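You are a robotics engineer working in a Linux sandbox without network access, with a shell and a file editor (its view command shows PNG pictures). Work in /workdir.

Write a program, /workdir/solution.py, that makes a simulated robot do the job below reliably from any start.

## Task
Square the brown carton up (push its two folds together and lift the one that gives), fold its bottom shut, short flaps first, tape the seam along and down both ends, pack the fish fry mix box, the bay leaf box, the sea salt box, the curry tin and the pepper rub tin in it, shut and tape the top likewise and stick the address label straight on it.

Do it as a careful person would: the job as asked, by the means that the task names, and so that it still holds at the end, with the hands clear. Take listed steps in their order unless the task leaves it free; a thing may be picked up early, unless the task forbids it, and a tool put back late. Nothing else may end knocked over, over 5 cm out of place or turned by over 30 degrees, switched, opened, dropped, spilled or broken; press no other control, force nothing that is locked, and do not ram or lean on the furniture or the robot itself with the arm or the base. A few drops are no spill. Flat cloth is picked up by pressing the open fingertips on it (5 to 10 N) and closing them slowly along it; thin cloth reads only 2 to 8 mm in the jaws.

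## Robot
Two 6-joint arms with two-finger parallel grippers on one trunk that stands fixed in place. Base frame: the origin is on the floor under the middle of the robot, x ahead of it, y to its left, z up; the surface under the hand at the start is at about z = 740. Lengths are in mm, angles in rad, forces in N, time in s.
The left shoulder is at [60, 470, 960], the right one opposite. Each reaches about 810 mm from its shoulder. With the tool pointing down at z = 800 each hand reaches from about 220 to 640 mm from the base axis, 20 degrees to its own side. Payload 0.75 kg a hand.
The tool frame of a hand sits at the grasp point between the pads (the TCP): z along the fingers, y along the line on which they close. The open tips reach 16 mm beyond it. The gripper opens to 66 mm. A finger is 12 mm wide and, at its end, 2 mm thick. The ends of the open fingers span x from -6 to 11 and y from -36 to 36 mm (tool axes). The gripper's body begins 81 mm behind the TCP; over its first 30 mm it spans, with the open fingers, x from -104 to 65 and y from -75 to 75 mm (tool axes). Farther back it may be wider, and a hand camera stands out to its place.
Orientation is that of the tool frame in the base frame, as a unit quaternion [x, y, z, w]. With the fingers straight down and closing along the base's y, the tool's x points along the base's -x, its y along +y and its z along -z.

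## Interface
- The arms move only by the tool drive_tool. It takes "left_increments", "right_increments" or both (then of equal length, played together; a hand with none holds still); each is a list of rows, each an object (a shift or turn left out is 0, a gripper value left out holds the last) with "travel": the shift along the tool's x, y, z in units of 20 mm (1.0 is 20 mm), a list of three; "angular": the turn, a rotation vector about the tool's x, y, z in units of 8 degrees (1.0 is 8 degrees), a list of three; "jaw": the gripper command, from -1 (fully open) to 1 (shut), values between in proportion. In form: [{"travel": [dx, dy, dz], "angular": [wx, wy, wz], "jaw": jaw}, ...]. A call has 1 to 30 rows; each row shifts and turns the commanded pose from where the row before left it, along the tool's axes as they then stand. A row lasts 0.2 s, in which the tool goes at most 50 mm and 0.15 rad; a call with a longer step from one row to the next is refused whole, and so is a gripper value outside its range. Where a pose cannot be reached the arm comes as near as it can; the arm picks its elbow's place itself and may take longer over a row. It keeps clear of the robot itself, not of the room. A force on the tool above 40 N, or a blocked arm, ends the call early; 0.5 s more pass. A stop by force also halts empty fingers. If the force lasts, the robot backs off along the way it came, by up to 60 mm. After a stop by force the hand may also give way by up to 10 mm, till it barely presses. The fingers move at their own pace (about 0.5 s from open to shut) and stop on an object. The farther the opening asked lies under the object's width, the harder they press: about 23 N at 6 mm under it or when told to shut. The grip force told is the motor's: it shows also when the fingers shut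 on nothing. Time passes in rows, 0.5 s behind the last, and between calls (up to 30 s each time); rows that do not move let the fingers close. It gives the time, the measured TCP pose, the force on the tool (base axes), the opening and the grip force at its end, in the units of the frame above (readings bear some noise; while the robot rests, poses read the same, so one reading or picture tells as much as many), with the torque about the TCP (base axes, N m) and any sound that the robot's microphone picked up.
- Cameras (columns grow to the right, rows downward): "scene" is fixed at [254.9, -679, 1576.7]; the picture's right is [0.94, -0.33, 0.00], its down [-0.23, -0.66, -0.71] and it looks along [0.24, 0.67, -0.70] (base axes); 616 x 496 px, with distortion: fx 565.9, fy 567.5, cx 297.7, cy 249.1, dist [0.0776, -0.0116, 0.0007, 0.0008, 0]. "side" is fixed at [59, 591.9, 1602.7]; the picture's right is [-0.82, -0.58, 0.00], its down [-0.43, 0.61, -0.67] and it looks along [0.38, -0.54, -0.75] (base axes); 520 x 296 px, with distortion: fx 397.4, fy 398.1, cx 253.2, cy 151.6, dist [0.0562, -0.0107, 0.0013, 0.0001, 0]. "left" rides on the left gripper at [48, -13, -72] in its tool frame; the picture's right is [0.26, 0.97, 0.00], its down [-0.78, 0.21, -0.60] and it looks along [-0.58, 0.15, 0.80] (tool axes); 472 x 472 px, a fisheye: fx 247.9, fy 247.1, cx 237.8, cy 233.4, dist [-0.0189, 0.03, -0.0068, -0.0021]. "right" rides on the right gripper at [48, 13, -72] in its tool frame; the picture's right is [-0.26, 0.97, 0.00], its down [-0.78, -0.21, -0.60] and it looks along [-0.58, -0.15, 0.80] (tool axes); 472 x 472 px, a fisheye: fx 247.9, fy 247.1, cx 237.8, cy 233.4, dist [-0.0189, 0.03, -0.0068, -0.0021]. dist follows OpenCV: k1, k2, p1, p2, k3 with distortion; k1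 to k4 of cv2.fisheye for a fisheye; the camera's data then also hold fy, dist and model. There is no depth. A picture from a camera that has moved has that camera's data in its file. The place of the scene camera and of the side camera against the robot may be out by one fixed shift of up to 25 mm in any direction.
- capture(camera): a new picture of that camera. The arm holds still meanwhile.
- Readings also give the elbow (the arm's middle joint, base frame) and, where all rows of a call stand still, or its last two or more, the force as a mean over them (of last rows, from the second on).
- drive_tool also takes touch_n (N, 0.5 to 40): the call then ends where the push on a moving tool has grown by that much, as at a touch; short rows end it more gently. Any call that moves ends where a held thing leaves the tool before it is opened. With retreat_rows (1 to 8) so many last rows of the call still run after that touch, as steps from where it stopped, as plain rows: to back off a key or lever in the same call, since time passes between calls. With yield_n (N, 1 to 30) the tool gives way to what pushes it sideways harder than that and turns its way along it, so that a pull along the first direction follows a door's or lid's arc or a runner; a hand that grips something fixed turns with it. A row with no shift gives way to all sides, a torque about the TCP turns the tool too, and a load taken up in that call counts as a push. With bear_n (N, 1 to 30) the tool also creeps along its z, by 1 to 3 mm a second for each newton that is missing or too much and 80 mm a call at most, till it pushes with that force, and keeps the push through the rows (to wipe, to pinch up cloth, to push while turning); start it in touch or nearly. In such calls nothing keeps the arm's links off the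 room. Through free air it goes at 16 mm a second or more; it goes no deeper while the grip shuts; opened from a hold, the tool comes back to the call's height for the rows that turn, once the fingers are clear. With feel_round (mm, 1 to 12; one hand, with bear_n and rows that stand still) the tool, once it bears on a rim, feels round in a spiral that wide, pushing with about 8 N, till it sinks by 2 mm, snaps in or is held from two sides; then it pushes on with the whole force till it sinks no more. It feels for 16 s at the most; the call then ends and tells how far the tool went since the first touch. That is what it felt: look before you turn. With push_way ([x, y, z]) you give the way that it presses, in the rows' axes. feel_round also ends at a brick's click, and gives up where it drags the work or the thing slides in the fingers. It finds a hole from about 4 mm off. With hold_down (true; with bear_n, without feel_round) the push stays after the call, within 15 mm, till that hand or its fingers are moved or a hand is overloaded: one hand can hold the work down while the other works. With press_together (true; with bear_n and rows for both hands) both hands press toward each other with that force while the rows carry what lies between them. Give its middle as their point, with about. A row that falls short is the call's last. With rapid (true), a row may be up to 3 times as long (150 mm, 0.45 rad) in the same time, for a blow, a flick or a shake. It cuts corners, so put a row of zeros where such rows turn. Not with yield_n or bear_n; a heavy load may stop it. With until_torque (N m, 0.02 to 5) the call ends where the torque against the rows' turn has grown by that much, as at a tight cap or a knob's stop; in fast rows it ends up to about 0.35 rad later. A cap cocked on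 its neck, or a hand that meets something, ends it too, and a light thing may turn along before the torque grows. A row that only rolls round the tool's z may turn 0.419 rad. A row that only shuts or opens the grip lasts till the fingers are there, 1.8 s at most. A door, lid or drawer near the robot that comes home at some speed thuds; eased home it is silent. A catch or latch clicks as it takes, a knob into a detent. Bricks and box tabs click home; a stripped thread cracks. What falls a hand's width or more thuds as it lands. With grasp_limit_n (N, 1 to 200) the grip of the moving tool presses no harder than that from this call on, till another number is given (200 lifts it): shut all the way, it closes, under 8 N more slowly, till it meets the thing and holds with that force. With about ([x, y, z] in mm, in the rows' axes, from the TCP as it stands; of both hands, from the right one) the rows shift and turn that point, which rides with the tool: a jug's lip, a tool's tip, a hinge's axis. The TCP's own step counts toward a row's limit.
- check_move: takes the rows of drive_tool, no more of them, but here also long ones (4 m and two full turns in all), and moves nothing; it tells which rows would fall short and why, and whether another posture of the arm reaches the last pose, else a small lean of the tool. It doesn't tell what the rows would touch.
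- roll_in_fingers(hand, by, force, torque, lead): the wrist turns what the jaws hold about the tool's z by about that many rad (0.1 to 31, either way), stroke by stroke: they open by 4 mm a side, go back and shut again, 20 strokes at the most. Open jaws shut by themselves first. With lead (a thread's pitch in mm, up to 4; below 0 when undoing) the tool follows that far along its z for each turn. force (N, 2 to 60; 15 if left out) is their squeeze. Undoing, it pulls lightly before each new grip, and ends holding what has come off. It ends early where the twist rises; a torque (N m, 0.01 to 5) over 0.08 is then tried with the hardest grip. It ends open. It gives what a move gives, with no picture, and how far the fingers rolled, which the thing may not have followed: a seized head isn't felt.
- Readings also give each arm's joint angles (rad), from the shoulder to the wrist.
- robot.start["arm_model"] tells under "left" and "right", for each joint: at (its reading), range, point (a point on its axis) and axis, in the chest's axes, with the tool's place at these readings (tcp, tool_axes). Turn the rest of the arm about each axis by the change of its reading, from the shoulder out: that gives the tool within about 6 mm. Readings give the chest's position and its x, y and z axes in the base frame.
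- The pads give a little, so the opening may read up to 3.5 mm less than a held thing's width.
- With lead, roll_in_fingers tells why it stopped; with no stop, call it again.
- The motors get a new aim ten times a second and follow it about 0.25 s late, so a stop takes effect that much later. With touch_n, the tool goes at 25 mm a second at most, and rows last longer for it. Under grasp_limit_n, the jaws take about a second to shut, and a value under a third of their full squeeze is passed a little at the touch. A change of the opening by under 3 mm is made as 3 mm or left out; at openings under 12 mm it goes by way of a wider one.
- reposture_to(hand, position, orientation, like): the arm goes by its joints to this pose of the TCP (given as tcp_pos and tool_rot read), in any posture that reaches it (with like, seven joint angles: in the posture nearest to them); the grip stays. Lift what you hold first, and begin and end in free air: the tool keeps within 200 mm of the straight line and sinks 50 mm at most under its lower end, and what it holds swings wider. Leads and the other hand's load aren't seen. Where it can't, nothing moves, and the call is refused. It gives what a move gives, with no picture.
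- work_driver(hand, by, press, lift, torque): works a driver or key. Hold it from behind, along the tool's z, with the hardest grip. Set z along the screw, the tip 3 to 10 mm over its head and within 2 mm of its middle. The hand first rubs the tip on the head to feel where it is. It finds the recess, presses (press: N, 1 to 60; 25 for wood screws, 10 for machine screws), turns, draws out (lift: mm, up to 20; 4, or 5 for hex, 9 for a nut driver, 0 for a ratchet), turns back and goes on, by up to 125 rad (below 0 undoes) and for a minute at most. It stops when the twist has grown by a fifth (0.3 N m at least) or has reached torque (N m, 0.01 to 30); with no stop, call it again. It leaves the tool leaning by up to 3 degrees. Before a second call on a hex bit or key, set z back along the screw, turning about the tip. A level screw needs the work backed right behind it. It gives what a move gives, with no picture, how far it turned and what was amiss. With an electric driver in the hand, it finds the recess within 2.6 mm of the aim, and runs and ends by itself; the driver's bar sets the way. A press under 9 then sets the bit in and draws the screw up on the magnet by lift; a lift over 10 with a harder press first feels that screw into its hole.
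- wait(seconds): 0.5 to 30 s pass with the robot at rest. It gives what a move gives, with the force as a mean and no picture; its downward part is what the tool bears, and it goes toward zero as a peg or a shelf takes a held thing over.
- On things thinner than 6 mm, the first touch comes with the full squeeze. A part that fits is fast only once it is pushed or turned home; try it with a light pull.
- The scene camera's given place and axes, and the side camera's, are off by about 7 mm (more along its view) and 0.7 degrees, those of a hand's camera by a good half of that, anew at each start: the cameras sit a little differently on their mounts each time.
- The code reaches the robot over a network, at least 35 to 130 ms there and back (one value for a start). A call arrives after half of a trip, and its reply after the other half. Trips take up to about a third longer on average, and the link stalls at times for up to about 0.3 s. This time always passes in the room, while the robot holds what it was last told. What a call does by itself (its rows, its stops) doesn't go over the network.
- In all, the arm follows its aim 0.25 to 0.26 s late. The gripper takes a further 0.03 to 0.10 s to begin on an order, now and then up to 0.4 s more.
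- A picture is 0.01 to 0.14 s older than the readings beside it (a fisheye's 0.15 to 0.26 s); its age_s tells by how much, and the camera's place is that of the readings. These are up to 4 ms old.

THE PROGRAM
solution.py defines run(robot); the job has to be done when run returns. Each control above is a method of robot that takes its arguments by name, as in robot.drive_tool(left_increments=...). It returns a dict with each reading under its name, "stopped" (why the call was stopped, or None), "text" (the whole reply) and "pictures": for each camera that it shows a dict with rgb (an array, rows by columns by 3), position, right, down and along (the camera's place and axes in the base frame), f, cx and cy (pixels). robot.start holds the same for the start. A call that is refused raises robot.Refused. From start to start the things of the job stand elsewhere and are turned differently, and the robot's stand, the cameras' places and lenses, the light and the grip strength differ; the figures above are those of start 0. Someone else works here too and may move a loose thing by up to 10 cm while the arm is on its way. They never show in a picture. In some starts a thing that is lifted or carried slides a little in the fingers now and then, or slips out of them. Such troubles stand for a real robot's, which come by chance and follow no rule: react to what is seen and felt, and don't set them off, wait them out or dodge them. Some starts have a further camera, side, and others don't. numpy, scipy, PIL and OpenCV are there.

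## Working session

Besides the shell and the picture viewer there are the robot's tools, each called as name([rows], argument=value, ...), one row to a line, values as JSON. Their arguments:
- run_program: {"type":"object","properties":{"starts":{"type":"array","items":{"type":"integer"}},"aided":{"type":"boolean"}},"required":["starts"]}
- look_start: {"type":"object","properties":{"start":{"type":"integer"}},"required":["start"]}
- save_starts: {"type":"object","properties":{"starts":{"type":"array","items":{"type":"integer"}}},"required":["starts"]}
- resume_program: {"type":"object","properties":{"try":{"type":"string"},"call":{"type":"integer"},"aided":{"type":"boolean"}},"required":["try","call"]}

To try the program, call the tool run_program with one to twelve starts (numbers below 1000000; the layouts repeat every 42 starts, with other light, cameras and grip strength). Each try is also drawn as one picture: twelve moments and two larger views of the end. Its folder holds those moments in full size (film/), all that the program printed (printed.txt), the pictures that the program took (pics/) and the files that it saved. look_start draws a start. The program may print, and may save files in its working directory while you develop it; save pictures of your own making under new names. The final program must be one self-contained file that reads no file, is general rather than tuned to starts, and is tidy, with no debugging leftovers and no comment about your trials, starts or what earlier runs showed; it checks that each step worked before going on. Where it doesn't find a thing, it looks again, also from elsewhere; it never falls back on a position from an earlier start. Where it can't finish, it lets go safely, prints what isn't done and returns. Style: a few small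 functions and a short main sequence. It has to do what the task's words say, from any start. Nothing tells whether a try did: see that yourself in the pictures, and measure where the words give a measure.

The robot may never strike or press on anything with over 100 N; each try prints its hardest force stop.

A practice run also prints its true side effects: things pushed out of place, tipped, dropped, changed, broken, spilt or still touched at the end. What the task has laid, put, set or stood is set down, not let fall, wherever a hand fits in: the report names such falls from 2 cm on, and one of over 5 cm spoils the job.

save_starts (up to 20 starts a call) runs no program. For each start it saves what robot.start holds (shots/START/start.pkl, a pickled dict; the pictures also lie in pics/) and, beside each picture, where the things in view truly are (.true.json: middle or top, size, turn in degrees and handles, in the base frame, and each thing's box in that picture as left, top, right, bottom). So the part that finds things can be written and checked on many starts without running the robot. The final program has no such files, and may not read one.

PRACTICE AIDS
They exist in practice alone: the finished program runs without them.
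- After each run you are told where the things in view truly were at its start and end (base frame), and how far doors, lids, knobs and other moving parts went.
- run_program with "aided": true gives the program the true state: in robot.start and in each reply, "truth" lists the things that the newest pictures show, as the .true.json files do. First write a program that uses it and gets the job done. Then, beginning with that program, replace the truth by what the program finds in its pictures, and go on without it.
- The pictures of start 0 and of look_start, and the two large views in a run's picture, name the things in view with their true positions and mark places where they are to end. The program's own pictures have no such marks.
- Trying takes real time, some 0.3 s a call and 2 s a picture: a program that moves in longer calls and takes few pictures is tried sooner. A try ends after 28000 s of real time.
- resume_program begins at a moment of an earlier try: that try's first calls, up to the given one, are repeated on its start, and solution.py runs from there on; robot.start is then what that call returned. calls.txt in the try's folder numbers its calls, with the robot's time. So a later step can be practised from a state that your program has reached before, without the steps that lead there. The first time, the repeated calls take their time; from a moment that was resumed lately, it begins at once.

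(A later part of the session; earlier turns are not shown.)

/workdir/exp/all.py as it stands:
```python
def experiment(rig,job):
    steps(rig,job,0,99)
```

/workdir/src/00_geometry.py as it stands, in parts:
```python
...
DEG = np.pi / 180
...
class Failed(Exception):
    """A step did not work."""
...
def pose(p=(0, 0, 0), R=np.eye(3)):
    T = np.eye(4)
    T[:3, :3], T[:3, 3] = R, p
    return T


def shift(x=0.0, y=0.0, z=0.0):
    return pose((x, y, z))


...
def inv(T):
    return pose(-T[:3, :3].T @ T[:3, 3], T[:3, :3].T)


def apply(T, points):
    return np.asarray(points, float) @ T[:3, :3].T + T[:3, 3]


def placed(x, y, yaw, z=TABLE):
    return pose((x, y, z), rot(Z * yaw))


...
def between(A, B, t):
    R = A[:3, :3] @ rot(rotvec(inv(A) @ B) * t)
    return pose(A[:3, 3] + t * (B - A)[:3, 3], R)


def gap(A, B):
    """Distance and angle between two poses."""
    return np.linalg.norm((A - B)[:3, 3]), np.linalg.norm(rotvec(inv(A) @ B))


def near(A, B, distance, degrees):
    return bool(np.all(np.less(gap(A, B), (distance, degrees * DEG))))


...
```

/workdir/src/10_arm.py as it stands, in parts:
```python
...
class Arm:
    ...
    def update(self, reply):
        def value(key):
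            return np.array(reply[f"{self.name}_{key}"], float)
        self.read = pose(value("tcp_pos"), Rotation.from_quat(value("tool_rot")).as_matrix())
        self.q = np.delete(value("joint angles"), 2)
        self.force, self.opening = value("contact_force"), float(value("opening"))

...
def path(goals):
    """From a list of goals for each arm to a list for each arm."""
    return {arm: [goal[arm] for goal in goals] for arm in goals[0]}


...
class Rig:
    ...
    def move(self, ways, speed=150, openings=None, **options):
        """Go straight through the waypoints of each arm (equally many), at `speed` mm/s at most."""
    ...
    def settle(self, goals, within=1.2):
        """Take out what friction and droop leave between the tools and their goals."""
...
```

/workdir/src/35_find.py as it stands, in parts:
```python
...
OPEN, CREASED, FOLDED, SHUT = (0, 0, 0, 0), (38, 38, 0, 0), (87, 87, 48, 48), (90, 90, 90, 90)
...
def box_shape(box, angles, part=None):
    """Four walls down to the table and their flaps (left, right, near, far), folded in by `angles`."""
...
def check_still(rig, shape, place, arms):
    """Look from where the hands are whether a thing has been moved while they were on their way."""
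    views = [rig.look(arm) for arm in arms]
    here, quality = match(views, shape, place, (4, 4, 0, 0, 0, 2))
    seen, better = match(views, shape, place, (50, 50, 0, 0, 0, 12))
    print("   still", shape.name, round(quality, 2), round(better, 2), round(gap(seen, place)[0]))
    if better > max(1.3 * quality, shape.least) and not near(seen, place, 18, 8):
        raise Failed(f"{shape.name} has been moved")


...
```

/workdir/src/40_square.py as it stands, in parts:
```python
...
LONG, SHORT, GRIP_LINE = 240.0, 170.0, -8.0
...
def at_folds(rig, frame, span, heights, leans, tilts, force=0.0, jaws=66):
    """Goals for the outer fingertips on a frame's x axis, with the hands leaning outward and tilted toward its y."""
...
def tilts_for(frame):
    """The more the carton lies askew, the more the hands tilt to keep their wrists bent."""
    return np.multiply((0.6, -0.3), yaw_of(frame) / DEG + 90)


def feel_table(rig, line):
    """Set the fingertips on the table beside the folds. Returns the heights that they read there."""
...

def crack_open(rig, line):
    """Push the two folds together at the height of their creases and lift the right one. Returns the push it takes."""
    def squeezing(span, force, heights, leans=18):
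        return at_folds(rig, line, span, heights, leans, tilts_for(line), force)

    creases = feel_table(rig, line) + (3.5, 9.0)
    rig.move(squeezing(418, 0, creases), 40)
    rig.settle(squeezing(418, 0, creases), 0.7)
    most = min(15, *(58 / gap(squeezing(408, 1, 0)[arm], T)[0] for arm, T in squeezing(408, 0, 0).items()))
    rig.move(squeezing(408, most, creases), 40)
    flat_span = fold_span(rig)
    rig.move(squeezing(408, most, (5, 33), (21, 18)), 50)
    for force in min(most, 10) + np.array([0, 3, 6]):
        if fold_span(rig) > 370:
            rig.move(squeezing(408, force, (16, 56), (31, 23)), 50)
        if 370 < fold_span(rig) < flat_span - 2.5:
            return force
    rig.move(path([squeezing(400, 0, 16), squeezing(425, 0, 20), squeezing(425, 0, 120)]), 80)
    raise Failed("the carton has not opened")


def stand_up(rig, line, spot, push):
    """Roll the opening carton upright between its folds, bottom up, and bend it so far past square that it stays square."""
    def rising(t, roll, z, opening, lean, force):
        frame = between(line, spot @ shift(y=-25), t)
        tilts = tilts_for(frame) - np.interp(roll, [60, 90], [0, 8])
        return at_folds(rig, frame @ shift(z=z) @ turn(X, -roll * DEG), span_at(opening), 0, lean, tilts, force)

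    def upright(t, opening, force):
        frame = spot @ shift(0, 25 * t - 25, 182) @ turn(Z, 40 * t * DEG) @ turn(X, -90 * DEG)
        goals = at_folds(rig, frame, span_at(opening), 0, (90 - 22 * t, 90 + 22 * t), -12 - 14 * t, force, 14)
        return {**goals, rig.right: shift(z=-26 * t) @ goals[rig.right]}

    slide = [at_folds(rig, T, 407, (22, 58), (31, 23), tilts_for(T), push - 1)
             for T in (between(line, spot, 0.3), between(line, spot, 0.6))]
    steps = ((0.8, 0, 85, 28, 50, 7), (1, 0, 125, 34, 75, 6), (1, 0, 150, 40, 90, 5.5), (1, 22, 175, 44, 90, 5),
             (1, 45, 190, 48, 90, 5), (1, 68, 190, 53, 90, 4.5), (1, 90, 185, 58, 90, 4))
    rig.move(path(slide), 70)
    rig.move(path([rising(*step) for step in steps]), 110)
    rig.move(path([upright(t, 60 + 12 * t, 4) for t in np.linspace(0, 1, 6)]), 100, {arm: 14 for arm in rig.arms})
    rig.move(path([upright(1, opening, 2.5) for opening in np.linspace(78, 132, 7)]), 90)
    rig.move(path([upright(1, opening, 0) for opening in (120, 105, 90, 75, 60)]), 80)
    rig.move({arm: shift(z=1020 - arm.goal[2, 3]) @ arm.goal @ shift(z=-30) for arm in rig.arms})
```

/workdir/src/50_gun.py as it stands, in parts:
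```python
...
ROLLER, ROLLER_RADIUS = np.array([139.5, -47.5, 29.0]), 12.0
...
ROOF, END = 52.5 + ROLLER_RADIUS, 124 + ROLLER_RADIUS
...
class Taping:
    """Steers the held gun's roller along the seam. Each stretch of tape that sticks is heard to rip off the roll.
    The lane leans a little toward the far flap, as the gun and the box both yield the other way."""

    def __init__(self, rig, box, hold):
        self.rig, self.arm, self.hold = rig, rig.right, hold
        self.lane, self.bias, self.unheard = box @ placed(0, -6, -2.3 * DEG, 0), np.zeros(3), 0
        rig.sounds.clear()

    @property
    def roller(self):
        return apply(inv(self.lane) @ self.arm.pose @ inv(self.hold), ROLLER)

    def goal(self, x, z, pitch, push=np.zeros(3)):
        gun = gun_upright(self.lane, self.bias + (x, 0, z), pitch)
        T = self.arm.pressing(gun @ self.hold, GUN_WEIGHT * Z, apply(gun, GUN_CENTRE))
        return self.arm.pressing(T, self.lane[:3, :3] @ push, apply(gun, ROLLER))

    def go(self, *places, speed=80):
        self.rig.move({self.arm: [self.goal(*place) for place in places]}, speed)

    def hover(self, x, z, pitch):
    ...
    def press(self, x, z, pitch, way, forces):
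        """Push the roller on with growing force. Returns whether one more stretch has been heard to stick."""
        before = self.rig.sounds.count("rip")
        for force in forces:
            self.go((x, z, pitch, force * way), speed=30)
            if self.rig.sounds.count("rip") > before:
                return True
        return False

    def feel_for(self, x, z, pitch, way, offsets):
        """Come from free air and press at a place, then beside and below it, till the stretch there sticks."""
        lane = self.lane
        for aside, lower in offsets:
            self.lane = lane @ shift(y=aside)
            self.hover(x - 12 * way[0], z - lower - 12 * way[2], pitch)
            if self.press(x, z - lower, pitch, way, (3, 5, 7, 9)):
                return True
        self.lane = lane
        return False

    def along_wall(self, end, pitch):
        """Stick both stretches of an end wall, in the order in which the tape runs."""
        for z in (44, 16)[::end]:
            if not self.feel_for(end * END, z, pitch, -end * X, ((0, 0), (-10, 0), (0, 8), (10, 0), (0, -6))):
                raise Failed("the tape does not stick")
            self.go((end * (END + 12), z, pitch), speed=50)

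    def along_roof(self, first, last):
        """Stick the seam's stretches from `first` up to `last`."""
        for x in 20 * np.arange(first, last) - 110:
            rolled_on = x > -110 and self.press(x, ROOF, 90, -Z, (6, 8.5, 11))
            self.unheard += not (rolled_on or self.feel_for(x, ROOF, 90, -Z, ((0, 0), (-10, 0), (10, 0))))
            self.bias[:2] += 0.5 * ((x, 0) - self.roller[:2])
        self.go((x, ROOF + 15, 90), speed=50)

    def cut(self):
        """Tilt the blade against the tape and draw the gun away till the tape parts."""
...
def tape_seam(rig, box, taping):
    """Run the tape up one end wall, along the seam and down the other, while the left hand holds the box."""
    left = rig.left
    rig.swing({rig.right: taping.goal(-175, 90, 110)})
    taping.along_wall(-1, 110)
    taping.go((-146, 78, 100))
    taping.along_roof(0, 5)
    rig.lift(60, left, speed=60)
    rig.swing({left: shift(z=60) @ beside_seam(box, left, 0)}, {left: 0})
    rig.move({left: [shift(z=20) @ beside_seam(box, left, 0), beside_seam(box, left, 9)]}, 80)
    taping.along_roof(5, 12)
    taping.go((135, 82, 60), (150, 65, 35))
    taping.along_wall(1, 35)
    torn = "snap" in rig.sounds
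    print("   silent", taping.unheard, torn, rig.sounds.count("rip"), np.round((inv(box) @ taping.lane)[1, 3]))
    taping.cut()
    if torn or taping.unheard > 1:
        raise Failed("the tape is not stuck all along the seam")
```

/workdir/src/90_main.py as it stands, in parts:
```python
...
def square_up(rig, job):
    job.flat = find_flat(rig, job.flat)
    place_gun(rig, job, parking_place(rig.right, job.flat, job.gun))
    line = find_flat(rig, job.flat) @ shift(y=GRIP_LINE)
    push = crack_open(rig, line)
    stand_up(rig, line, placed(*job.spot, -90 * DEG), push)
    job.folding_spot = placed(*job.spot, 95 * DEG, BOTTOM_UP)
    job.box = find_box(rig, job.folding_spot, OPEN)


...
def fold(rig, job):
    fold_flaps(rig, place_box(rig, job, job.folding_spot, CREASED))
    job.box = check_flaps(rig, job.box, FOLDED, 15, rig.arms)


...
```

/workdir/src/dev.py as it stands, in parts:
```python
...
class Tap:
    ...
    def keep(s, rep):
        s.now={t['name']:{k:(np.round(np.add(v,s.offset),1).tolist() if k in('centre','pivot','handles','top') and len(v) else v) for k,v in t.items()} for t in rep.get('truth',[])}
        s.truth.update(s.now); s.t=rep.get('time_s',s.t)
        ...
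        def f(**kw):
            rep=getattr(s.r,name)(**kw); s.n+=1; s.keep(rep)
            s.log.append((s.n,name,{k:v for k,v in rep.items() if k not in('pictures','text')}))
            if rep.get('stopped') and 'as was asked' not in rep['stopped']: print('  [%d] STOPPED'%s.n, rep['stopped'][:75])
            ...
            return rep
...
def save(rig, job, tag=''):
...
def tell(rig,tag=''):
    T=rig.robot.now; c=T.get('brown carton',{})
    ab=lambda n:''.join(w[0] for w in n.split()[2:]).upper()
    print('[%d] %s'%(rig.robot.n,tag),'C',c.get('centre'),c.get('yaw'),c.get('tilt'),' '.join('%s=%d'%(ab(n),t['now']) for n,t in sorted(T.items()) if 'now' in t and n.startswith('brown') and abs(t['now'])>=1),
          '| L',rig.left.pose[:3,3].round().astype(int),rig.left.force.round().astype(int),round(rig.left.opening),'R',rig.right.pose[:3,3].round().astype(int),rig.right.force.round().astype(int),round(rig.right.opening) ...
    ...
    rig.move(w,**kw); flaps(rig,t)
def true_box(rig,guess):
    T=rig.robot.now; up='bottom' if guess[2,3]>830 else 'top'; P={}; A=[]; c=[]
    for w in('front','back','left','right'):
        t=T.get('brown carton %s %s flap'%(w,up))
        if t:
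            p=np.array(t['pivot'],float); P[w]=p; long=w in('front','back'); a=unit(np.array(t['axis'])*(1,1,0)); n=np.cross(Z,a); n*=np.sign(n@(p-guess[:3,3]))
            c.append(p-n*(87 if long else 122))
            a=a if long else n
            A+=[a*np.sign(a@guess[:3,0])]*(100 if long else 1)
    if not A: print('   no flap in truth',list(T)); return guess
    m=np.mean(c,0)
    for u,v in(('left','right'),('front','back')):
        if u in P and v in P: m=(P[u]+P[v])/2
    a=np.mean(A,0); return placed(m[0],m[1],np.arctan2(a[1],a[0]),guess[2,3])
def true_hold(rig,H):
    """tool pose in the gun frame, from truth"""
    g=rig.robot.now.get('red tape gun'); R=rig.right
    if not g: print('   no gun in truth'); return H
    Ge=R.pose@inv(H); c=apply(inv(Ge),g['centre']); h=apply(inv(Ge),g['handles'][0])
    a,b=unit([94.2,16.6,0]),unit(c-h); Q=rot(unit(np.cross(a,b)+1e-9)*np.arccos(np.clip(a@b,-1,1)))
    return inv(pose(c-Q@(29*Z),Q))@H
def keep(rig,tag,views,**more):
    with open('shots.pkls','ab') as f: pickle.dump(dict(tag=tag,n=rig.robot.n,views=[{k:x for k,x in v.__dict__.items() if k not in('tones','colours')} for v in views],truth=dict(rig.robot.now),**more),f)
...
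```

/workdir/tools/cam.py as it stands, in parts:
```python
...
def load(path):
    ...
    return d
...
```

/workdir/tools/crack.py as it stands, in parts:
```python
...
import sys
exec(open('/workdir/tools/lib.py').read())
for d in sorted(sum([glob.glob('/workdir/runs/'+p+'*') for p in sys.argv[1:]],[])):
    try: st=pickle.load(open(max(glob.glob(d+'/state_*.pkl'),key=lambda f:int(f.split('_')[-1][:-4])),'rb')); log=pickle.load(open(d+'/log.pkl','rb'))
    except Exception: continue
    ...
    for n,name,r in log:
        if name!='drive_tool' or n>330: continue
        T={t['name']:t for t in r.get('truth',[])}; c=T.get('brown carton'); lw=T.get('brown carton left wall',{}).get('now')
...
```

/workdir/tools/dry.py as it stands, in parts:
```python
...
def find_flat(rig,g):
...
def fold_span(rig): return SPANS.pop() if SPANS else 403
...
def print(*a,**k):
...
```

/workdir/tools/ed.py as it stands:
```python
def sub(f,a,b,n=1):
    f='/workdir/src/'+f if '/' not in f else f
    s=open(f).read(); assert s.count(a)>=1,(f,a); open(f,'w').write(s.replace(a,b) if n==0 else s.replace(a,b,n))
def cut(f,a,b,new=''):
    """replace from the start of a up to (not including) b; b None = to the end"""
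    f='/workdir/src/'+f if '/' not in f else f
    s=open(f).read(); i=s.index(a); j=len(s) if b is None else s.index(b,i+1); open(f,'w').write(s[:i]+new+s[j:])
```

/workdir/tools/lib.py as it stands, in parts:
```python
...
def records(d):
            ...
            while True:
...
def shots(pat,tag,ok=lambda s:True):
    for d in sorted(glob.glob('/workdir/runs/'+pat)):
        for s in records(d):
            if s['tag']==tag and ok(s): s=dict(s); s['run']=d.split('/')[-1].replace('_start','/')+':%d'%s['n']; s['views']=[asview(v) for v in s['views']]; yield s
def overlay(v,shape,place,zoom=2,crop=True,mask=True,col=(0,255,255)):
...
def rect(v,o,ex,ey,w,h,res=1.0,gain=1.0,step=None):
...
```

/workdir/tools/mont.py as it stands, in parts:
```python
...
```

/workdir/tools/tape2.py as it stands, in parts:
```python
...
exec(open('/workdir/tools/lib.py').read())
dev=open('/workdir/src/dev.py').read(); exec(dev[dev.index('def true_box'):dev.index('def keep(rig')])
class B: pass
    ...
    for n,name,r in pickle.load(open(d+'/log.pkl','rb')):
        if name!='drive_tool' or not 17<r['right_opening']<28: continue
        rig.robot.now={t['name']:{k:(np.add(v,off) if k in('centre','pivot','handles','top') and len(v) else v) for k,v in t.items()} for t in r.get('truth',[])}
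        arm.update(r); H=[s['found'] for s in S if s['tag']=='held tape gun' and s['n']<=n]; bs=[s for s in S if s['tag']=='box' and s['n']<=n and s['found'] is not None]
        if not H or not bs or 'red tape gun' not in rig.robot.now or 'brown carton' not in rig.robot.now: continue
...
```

```bash
cd /workdir && cat > tools/walls.py <<'E'
# per taping: believed/true roller z at each heard rip on the walls (S = snap too), with the number of pushes since hovering
import sys
exec(open('/workdir/tools/lib.py').read())
dev=open('/workdir/src/dev.py').read(); exec(dev[dev.index('def true_box'):dev.index('def keep(rig')])
class B: pass
for d in sorted(sum([glob.glob('/workdir/runs/'+p+'*') for p in sys.argv[1:]],[])):
    try: st=pickle.load(open(max(glob.glob(d+'/state_*.pkl'),key=lambda f:int(f.split('_')[-1][:-4])),'rb')); log=pickle.load(open(d+'/log.pkl','rb'))
    except Exception: continue
    off=st['offset']; arm=object.__new__(Arm); arm.__dict__.update(st['arms']['right']); S=[{k:v for k,v in s.items() if k!='views'} for s in records(d)]
    rig=B(); rig.robot=B(); rig.right=arm; rows={}; k=0; hov=0
    for n,name,r in log:
        if name=='capture': k=0; hov=globals().get('bel',[0,0,0])[2]
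        if name!='drive_tool' or not 17<r['right_opening']<28: continue
        k+=1
        rig.robot.now={t['name']:{k:(np.add(v,off) if k in('centre','pivot','handles','top') and len(v) else v) for k,v in t.items()} for t in r.get('truth',[])}
        arm.update(r); H=[s['found'] for s in S if s['tag']=='held tape gun' and s['n']<=n]; bs=[s for s in S if s['tag']=='box' and s['n']<=n and s['found'] is not None]
        if not H or not bs or 'red tape gun' not in rig.robot.now or 'brown carton' not in rig.robot.now: continue
        box=bs[-1]['found']; H=H[-1]; bel=apply(inv(box)@arm.pose@inv(H),ROLLER); h=str(r.get('heard'))
        if 'rip' not in h or abs(bel[0])<100 or bel[2]>56: continue
        G=apply(inv(true_box(rig,box))@arm.pose@inv(true_hold(rig,H)),ROLLER)
        rows.setdefault((bs[-1]['n'],int(box[2,3])),[]).append('%3.0f>%3.0f/%3.0f #%d%s'%(hov,bel[2],G[2],k,'S' if 'snap' in h else ' '))
    for k,v in rows.items(): print('%-7s%4d %s'%(d[14:].replace('_start','/'),k[0],'B' if k[1]>830 else 'T'),' | '.join(v))
E
python3 tools/walls.py 101 102 103
```

```text
101/122 158 B  13> 17/ 16 #1  |  58> 38/ 40 #1  |  59> 35/ 31 #1  |  16> 18/ 16 #1 
101/122 471 T  25>  5/  1 #1  |  40> 39/ 37 #1  |  51> 38/ 38 #1  |  21> 13/ 11 #1 
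101/152 177 B  11> 14/ 12 #2  |  45> 40/ 40 #1  |  60> 35/ 35 #1  |  16> 12/ 12 #1 
101/152 508 T  25>  4/ -0 #2  |  25>  8/  9 #3S |  38> 37/ 35 #1S |  53> 36/ 37 #1  |  19>  9/  9 #1 
101/155 157 B  16> 14/  7 #2  |  46> 46/ 41 #2  |  59> 43/ 38 #2  |  22> 15/ 14 #1 
101/155 469 T  23>  5/  3 #1  |  40> 39/ 37 #1  |  54> 40/ 37 #1  |  19> 11/ 13 #1 
101/45  213 B   7> 14/ 14 #2  |  42> 44/ 46 #1  |  50> 38/ 39 #1  |  21> 10/ 13 #1 
101/45  523 T  23>  8/  7 #1  |  41> 35/ 35 #1  |  36> 35/ 30 #3  |  15>  1/  2 #2S
101/96  154 B  13> 13/ 14 #1  |  47> 42/ 47 #1  |  48> 39/ 39 #1  |  18> 15/ 18 #1 
101/96  468 T  24> 10/  9 #2  |  44> 44/ 48 #1  |  46> 37/ 36 #1  |  18> 11/ 11 #1 
102/112 168 B  13> 15/  8 #2  |  46> 47/ 45 #1  |  55> 39/ 42 #1  |  19> 12/ 16 #1 
102/112 531 T  25> 13/  9 #2  |  39> 41/ 36 #2 
102/112 660 T  16> 11/  5 #2  |  42> 45/ 40 #2  |  44> 40/ 37 #1  |  33> 25/ 30 #1 
102/47  235 B  14> 16/ 17 #1  |  14> 23/ 22 #2  |  53> 38/ 39 #1  |  39> 34/ 36 #1  |  39> 53/ 57 #2 
102/47  572 T  24>  8/  5 #1  |  41> 41/ 41 #1 
102/47  698 T  22>  9/  8 #1  |  42> 48/ 50 #1  |  54> 40/ 42 #1  |  13> 16/ 19 #1 
102/49  167 B  17> 16/ 11 #2  |  47> 43/ 43 #1  |  54> 39/ 38 #1  |  17> 13/  9 #1 
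102/49  518 T  24>  4/ -1 #1S |  51> 41/ 40 #1  |  23> 11/  9 #1 
102/49  616 T  27>  4/  0 #1S |  39> 36/ 33 #1S |  51> 38/ 32 #1 
102/49  736 T  21>  9/  6 #2  |  44> 38/ 33 #2  |  46> 40/ 38 #2  |  19> 16/ 15 #1 
102/50  273 B  10> 18/ 16 #2  |  52> 38/ 39 #1  |  55> 39/ 35 #1  |  18> 13/ 13 #1 
102/50  613 T  23>  8/  7 #1  |  41> 37/ 38 #1  |  54> 39/ 35 #1  |  20> 15/ 15 #1 
102/60  209 B  15> 13/ 11 #2  |  45> 40/ 40 #1  |  57> 39/ 36 #1  |  17> 11/ 11 #1 
102/60  553 T  24>  5/  3 #1  |  43> 40/ 40 #1  |  50> 38/ 37 #1  |  19> 10/ 10 #1 
102/66  172 B  12> 18/ 16 #1  |  48> 44/ 43 #1  |  59> 40/ 36 #1  |  19> 12/  9 #1 
102/66  543 T  25>  4/ -0 #1S |  41> 46/ 46 #1S |  50> 40/ 34 #1  |  21> 24/  9 #5 
102/66  647 T  26>  5/  3 #1  |  41> 39/ 37 #1  |  51> 37/ 33 #1  |  19> 10/  6 #1 
102/77  235 B  12> 15/ 15 #1  |  51> 42/ 46 #1  |  38> 31/ 27 #1  |  13> 21/ 18 #6 
102/77  587 T  25>  5/  3 #1  |  42> 41/ 41 #1  |  53> 43/ 41 #1S |  22> 17/ 14 #1 
103/0   170 B  16> 18/ 15 #2  |  44> 47/ 47 #1  |  59> 39/ 37 #1  |  20> 22/ 17 #2 
103/0   503 T  26> 12/  6 #2  |  45> 41/ 41 #1  |  50> 33/ 35 #1  |  15>  7/  9 #1 
103/2   168 B  14> 22/  8 #3  |  50> 49/ 39 #3  |  48> 35/ 28 #2  |  33> 19/ 25 #4  |  19>  8/ 12 #2 
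103/2   526 T  25> 10/ -4 #3  |  42> 45/ 31 #3S |  49> 34/ 29 #2  |  14> 11/  7 #1 
103/2   640 T  24>  8/ -4 #2  |  41> 41/ 28 #3S |  53> 35/ 30 #2  |  16> 13/  9 #1 
103/2   764 T  22>  9/ -7 #3  |  43> 42/ 29 #3S |  52> 34/ 34 #1  |  15> 11/ 12 #1 
103/2   862 T  20> 10/ -1 #2S |  44> 41/ 34 #2S |  53> 39/ 37 #2  |  19> 12/ 12 #1 
103/4   164 B  12> 16/ 10 #2  |  48> 45/ 40 #2  |  57> 40/ 36 #1  |  23> 13/  9 #1 
103/4   510 T  24>  6/ -2 #2  |  40> 41/ 35 #2S |  55> 36/ 33 #1  |  18> 11/ 10 #1 
103/4   607 T  23>  8/  1 #2S |  41> 39/ 35 #1S |  44> 35/ 29 #2  |  16> 10/  5 #1S |  16> 24/ 18 #2S
103/4   734 T  21>  8/ -1 #2S |  43> 42/ 35 #2S |  45> 43/ 41 #3  |  21> 11/ 10 #1 
103/4   835 T  27>  6/ -3 #2  |  37> 42/ 34 #2S |  49> 38/ 36 #2  |  18> 10/  9 #1 
103/6   164 B  18> 14/ 14 #1  |  50> 39/ 41 #1  |  58> 35/ 36 #1  |  15>  9/ 11 #1 
103/6   481 T  25>  6/  5 #1  |  41> 38/ 39 #1  |  52> 37/ 36 #1  |  18> 10/ 14 #1 
103/9   168 B  13> 18/ 16 #2  |  51> 43/ 43 #1  |  58> 36/ 34 #1  |  17> 12/ 12 #1 
103/9   492 T  23>  8/  2 #2  |  40> 44/ 38 #2  |  44> 31/ 30 #1  |  15>  9/  4 #1S
103/9   593 T  27> 13/  9 #2  |  40> 40/ 36 #2  |  42> 37/ 32 #1  |  20> 20/ 16 #1 
```

```bash
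cd /workdir && python3 - <<'E'
import sys; sys.path.insert(0,'tools')
from ed import *
sub('50_gun.py','''    def goal(self, x, z''','''    @property
    def rips(self):
        return self.rig.sounds.count("rip")

    def goal(self, x, z''')
sub('50_gun.py','''        before = self.rig.sounds.count("rip")
''','''        before = self.rips
''')
sub('50_gun.py','if self.rig.sounds.count("rip") > before:','if self.rips > before:')
sub('50_gun.py','''            if self.press(x, z - lower, pitch''','''            if way[0] > 0:
                self.bias[2] = 0  # at the first wall the push itself takes up the lag in height
            if self.press(x, z - lower, pitch''')
cut('50_gun.py','        for z in (44, 16)[::end]:','    def along_roof','''        before = self.rips
        for k, z in enumerate((42, 18 + end)[::end]):
            self.feel_for(end * END, z, pitch, -end * X, ((0, 0), (-10, 0), (0, 6), (10, 0), (0, -6)))
            if self.rips <= before + k:
                raise Failed("the tape does not stick")
            self.go((end * (END + 12), z, pitch), speed=50)

''')
sub('50_gun.py','rig.sounds.count("rip"), np.round','taping.rips, np.round')
E
grep -h -B3 "has been moved" runs/10[123]*/out.txt | grep "still" | cut -c1-100; echo; grep -h "still the box" runs/10[123]*/out.txt | awk '$6>14' | tr '\n' ';' | sed 's/   still the box//g'
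python3 - <<'E'
import sys; sys.path.insert(0,'/workdir/tools')
exec(open('/workdir/tools/lib.py').read())
ims=[]
for pat,n in (('103_start9',678),('103_start2',727),('102_start66',None)):
    for s in shots(pat,'still box',lambda s:n is None or s['n']==n):
        g=s['guess']; sh=box_shape(g,SHUT if n else FOLDED)
        if n is None:
            if 'done' in globals() or abs(s['views'][0].opening)>5 or g[2,3]>830 or len(s['views'])<2: continue
            done=1
        for v in s['views']: ims.append(cv2.resize(overlay(v,sh,g,1,False),(320,320)))
Image.fromarray(np.hstack(ims)).save('/tmp/v.png')
E
```

```text
   still the box 0.23 0.36 27
   still the box 0.31 0.42 5
   still the box 0.22 0.32 7
   still the box 0.22 0.41 18
   still the box 0.28 0.46 19
678 ! in stick_label>place_box>carry_box>reach_box>check_still>check_still C [452.7, -24.2, 792.0] -
   still the box 0.3 0.47 17

 0.29 0.28 16; 0.42 0.16 46; 0.33 0.31 16; 0.36 0.11 55; 0.4 0.13 58; 0.4 0.18 33; 0.39 0.13 51; 0.29 0.29 33; 0.36 0.34 37; 0.38 0.17 57; 0.35 0.32 33; 0.45 0.36 39; 0.54 0.22 16; 0.26 0.21 33; 0.46 0.27 45; 0.32 0.29 27; 0.49 0.32 22; 0.37 0.27 24; 0.39 0.42 106; 0.46 0.2 43; 0.31 0.23 16; 0.46 0.39 23; 0.56 0.21 55; 0.34 0.32 28; 0.37 0.34 30; 0.44 0.29 92; 0.5 0.27 17; 0.48 0.6 17; 0.26 0.23 16; 0.19 0.24 17; 0.23 0.36 27; 0.38 0.33 21; 0.31 0.21 29; 0.27 0.25 18; 0.27 0.18 20; 0.14 0.23 38; 0.41 0.3 20; 0.16 0.19 34; 0.27 0.16 24; 0.26 0.09 19; 0.32 0.16 18; 0.22 0.24 16; 0.3 0.22 18; 0.28 0.14 18; 0.3 0.33 19; 0.22 0.41 18; 0.25 0.19 16; 0.28 0.46 19; 0.3 0.47 17;Traceback (most recent call last):
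  File "<stdin>", line 8, in <module>
AttributeError: 'View' object has no attribute 'opening'
```

```bash
cd /workdir && python3 - <<'E'
import sys; sys.path.insert(0,'/workdir/tools')
exec(open('/workdir/tools/lib.py').read())
ims=[]
for pat,n in (('103_start9',678),('103_start2',727)):
    for s in shots(pat,'still box',lambda s:s['n']==n):
        g=s['guess']; sh=box_shape(g,SHUT)
        for v in s['views']: ims.append(cv2.resize(overlay(v,sh,g,1,False),(400,400)))
Image.fromarray(np.hstack(ims)).save('/tmp/v.png')
E
```

```text
(no output)
```

View /tmp/v.png

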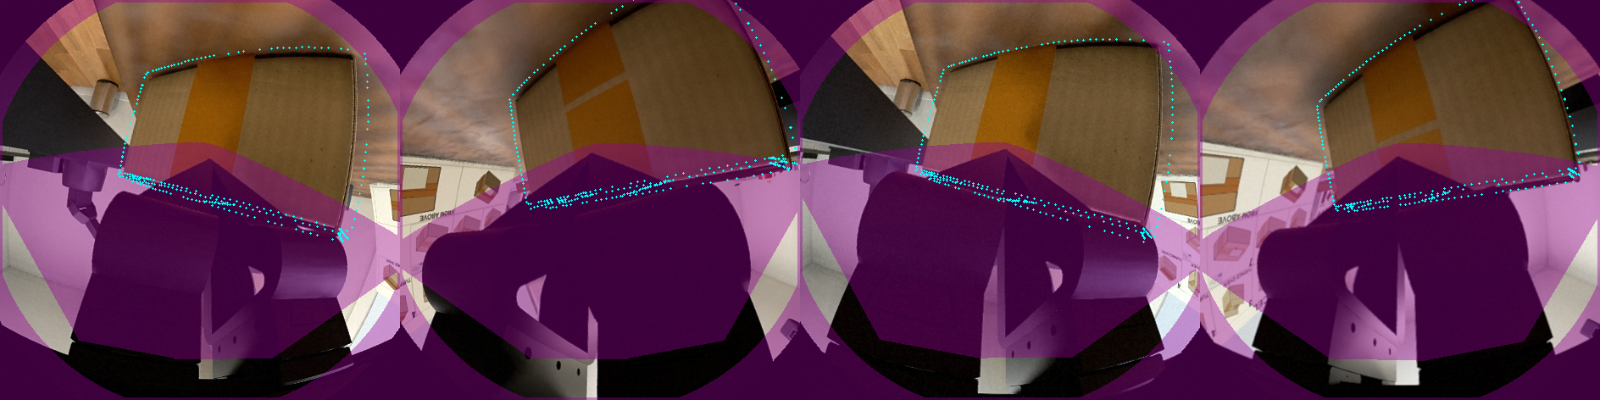

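```bash
cd /workdir && python3 - <<'E'
import sys; sys.path.insert(0,'/workdir/tools')
exec(open('/workdir/tools/lib.py').read())
s=next(shots('103_start105','still flat carton'))
ims=[cv2.resize(v.rgb,(560,560)) for v in s['views']]
s=next(shots('103_start105','tape gun')); ims.append(rect(s['views'][0],(250,-350,742),(0,-1,0),(-1,0,0),420,420,0.75,1.4,50))
Image.fromarray(np.hstack(ims)).save('/tmp/v.png')
E
```

```text
(no output)
```

View /tmp/v.png

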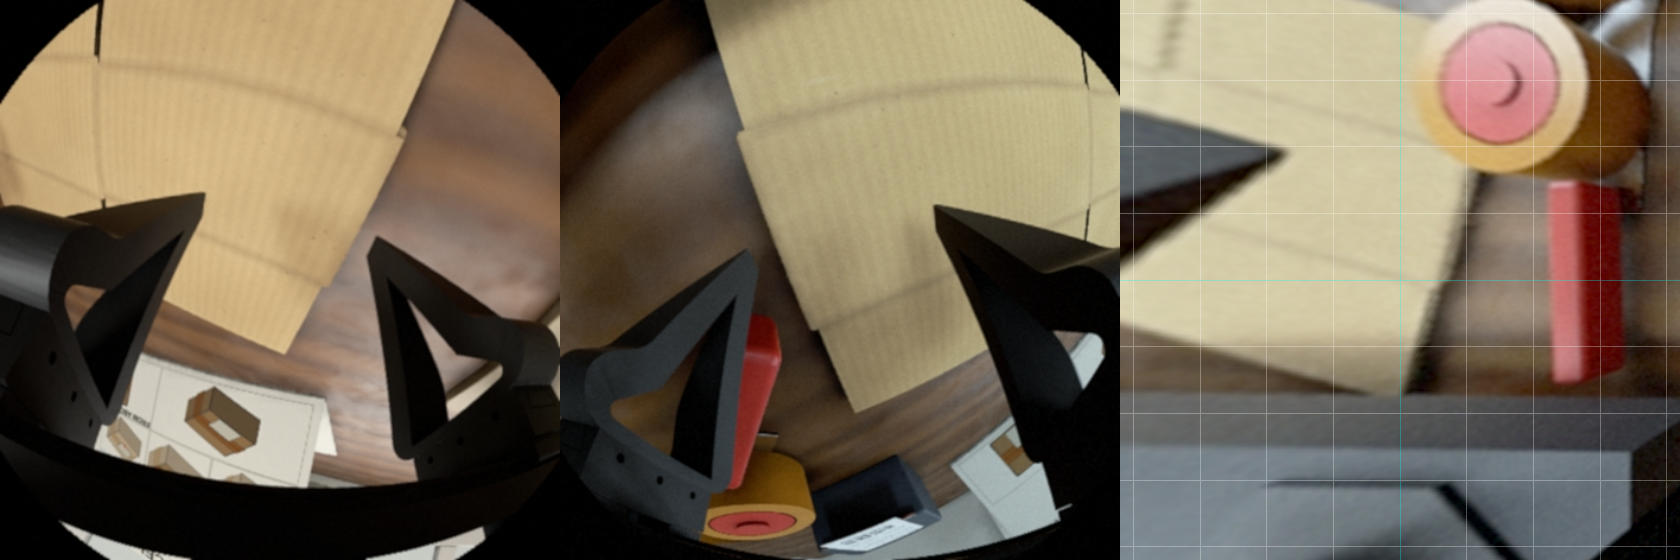

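```bash
cd /workdir && python3 - <<'E'
import sys; sys.path.insert(0,'tools')
from ed import *
cut('40_square.py','def crack_open','def stand_up','''def clear_of_stand(line, spot):
    """The first place on the way to a spot at which no corner of the carton lies under the robot's stand."""
    way = [between(line, spot, t) for t in np.linspace(0, 1, 11)]
    return next((T for T in way if apply(T, ((-205, -128, 0), (205, -128, 0)))[:, 0].min() > 192), spot)


def crack_open(rig, line, clear):
    """Push the two folds together at the height of their creases, slide the carton to a clear place
    and lift the right fold. Returns the push that it takes."""
    def squeezing(t, span, force, heights, leans=18):
        frame = between(line, clear, t)
        return at_folds(rig, frame, span, heights, leans, tilts_for(frame), force)

    creases = feel_table(rig, line) + (3.5, 9.0)
    rig.move(squeezing(0, 418, 0, creases), 40)
    rig.settle(squeezing(0, 418, 0, creases), 0.7)
    most = min(15, *(58 / gap(squeezing(0, 408, 1, 0)[arm], T)[0] for arm, T in squeezing(0, 408, 0, 0).items()))
    rig.move(squeezing(0, 408, most, creases), 40)
    flat_span = fold_span(rig)
    rig.move(squeezing(0, 408, most, (5, 33), (21, 18)), 50)
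    rig.move(path([squeezing(t, 408, 10, (10, 35), (24, 18)) for t in (0.25, 0.5, 0.75, 1)]), 50)
    for force in min(most, 10) + np.array([0, 3, 6]):
        if fold_span(rig) > 370:
            rig.move(squeezing(1, 408, force, (16, 56), (31, 23)), 50)
        if 370 < fold_span(rig) < flat_span - 2.5:
            return force
    rig.move(path([squeezing(1, 400, 0, 16), squeezing(1, 425, 0, 20), squeezing(1, 425, 0, 120)]), 80)
    raise Failed("the carton has not opened")


''')
sub('90_main.py','''    line = find_flat(rig, job.flat) @ shift(y=GRIP_LINE)
    push = crack_open(rig, line)
    stand_up(rig, line, placed(*job.spot, -90 * DEG), push)''','''    line, spot = find_flat(rig, job.flat) @ shift(y=GRIP_LINE), placed(*job.spot, -90 * DEG)
    job.flat = clear_of_stand(line, spot)
    push = crack_open(rig, line, job.flat)
    stand_up(rig, job.flat, spot, push)''')
sub('35_find.py','not near(seen, place, 18, 8)','not near(seen, place, 24, 11)')
E
python3 tools/build.py exp/all.py; timeout 300 python3 tools/dry.py 21 12 3 2>&1 | tail -5
```

```text
square_up:27L 2 {12: '0.04 wr', 3: '0.05 wr'} keep-out 0 {}
fold_flaps:68R 3 {12: '0.13 +6', 3: '0.13 +6', 21: '0.14 +6'} keep-out 0 {}
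peel_label:30R 1 {21: '0.14 elb'} keep-out 0 {}
near _g:4R {(3, 'addres'): 1, (21, 'addres'): 2, (12, 'addres'): 2}
near feel_table:49L {(3, 'pepper'): 10}
```

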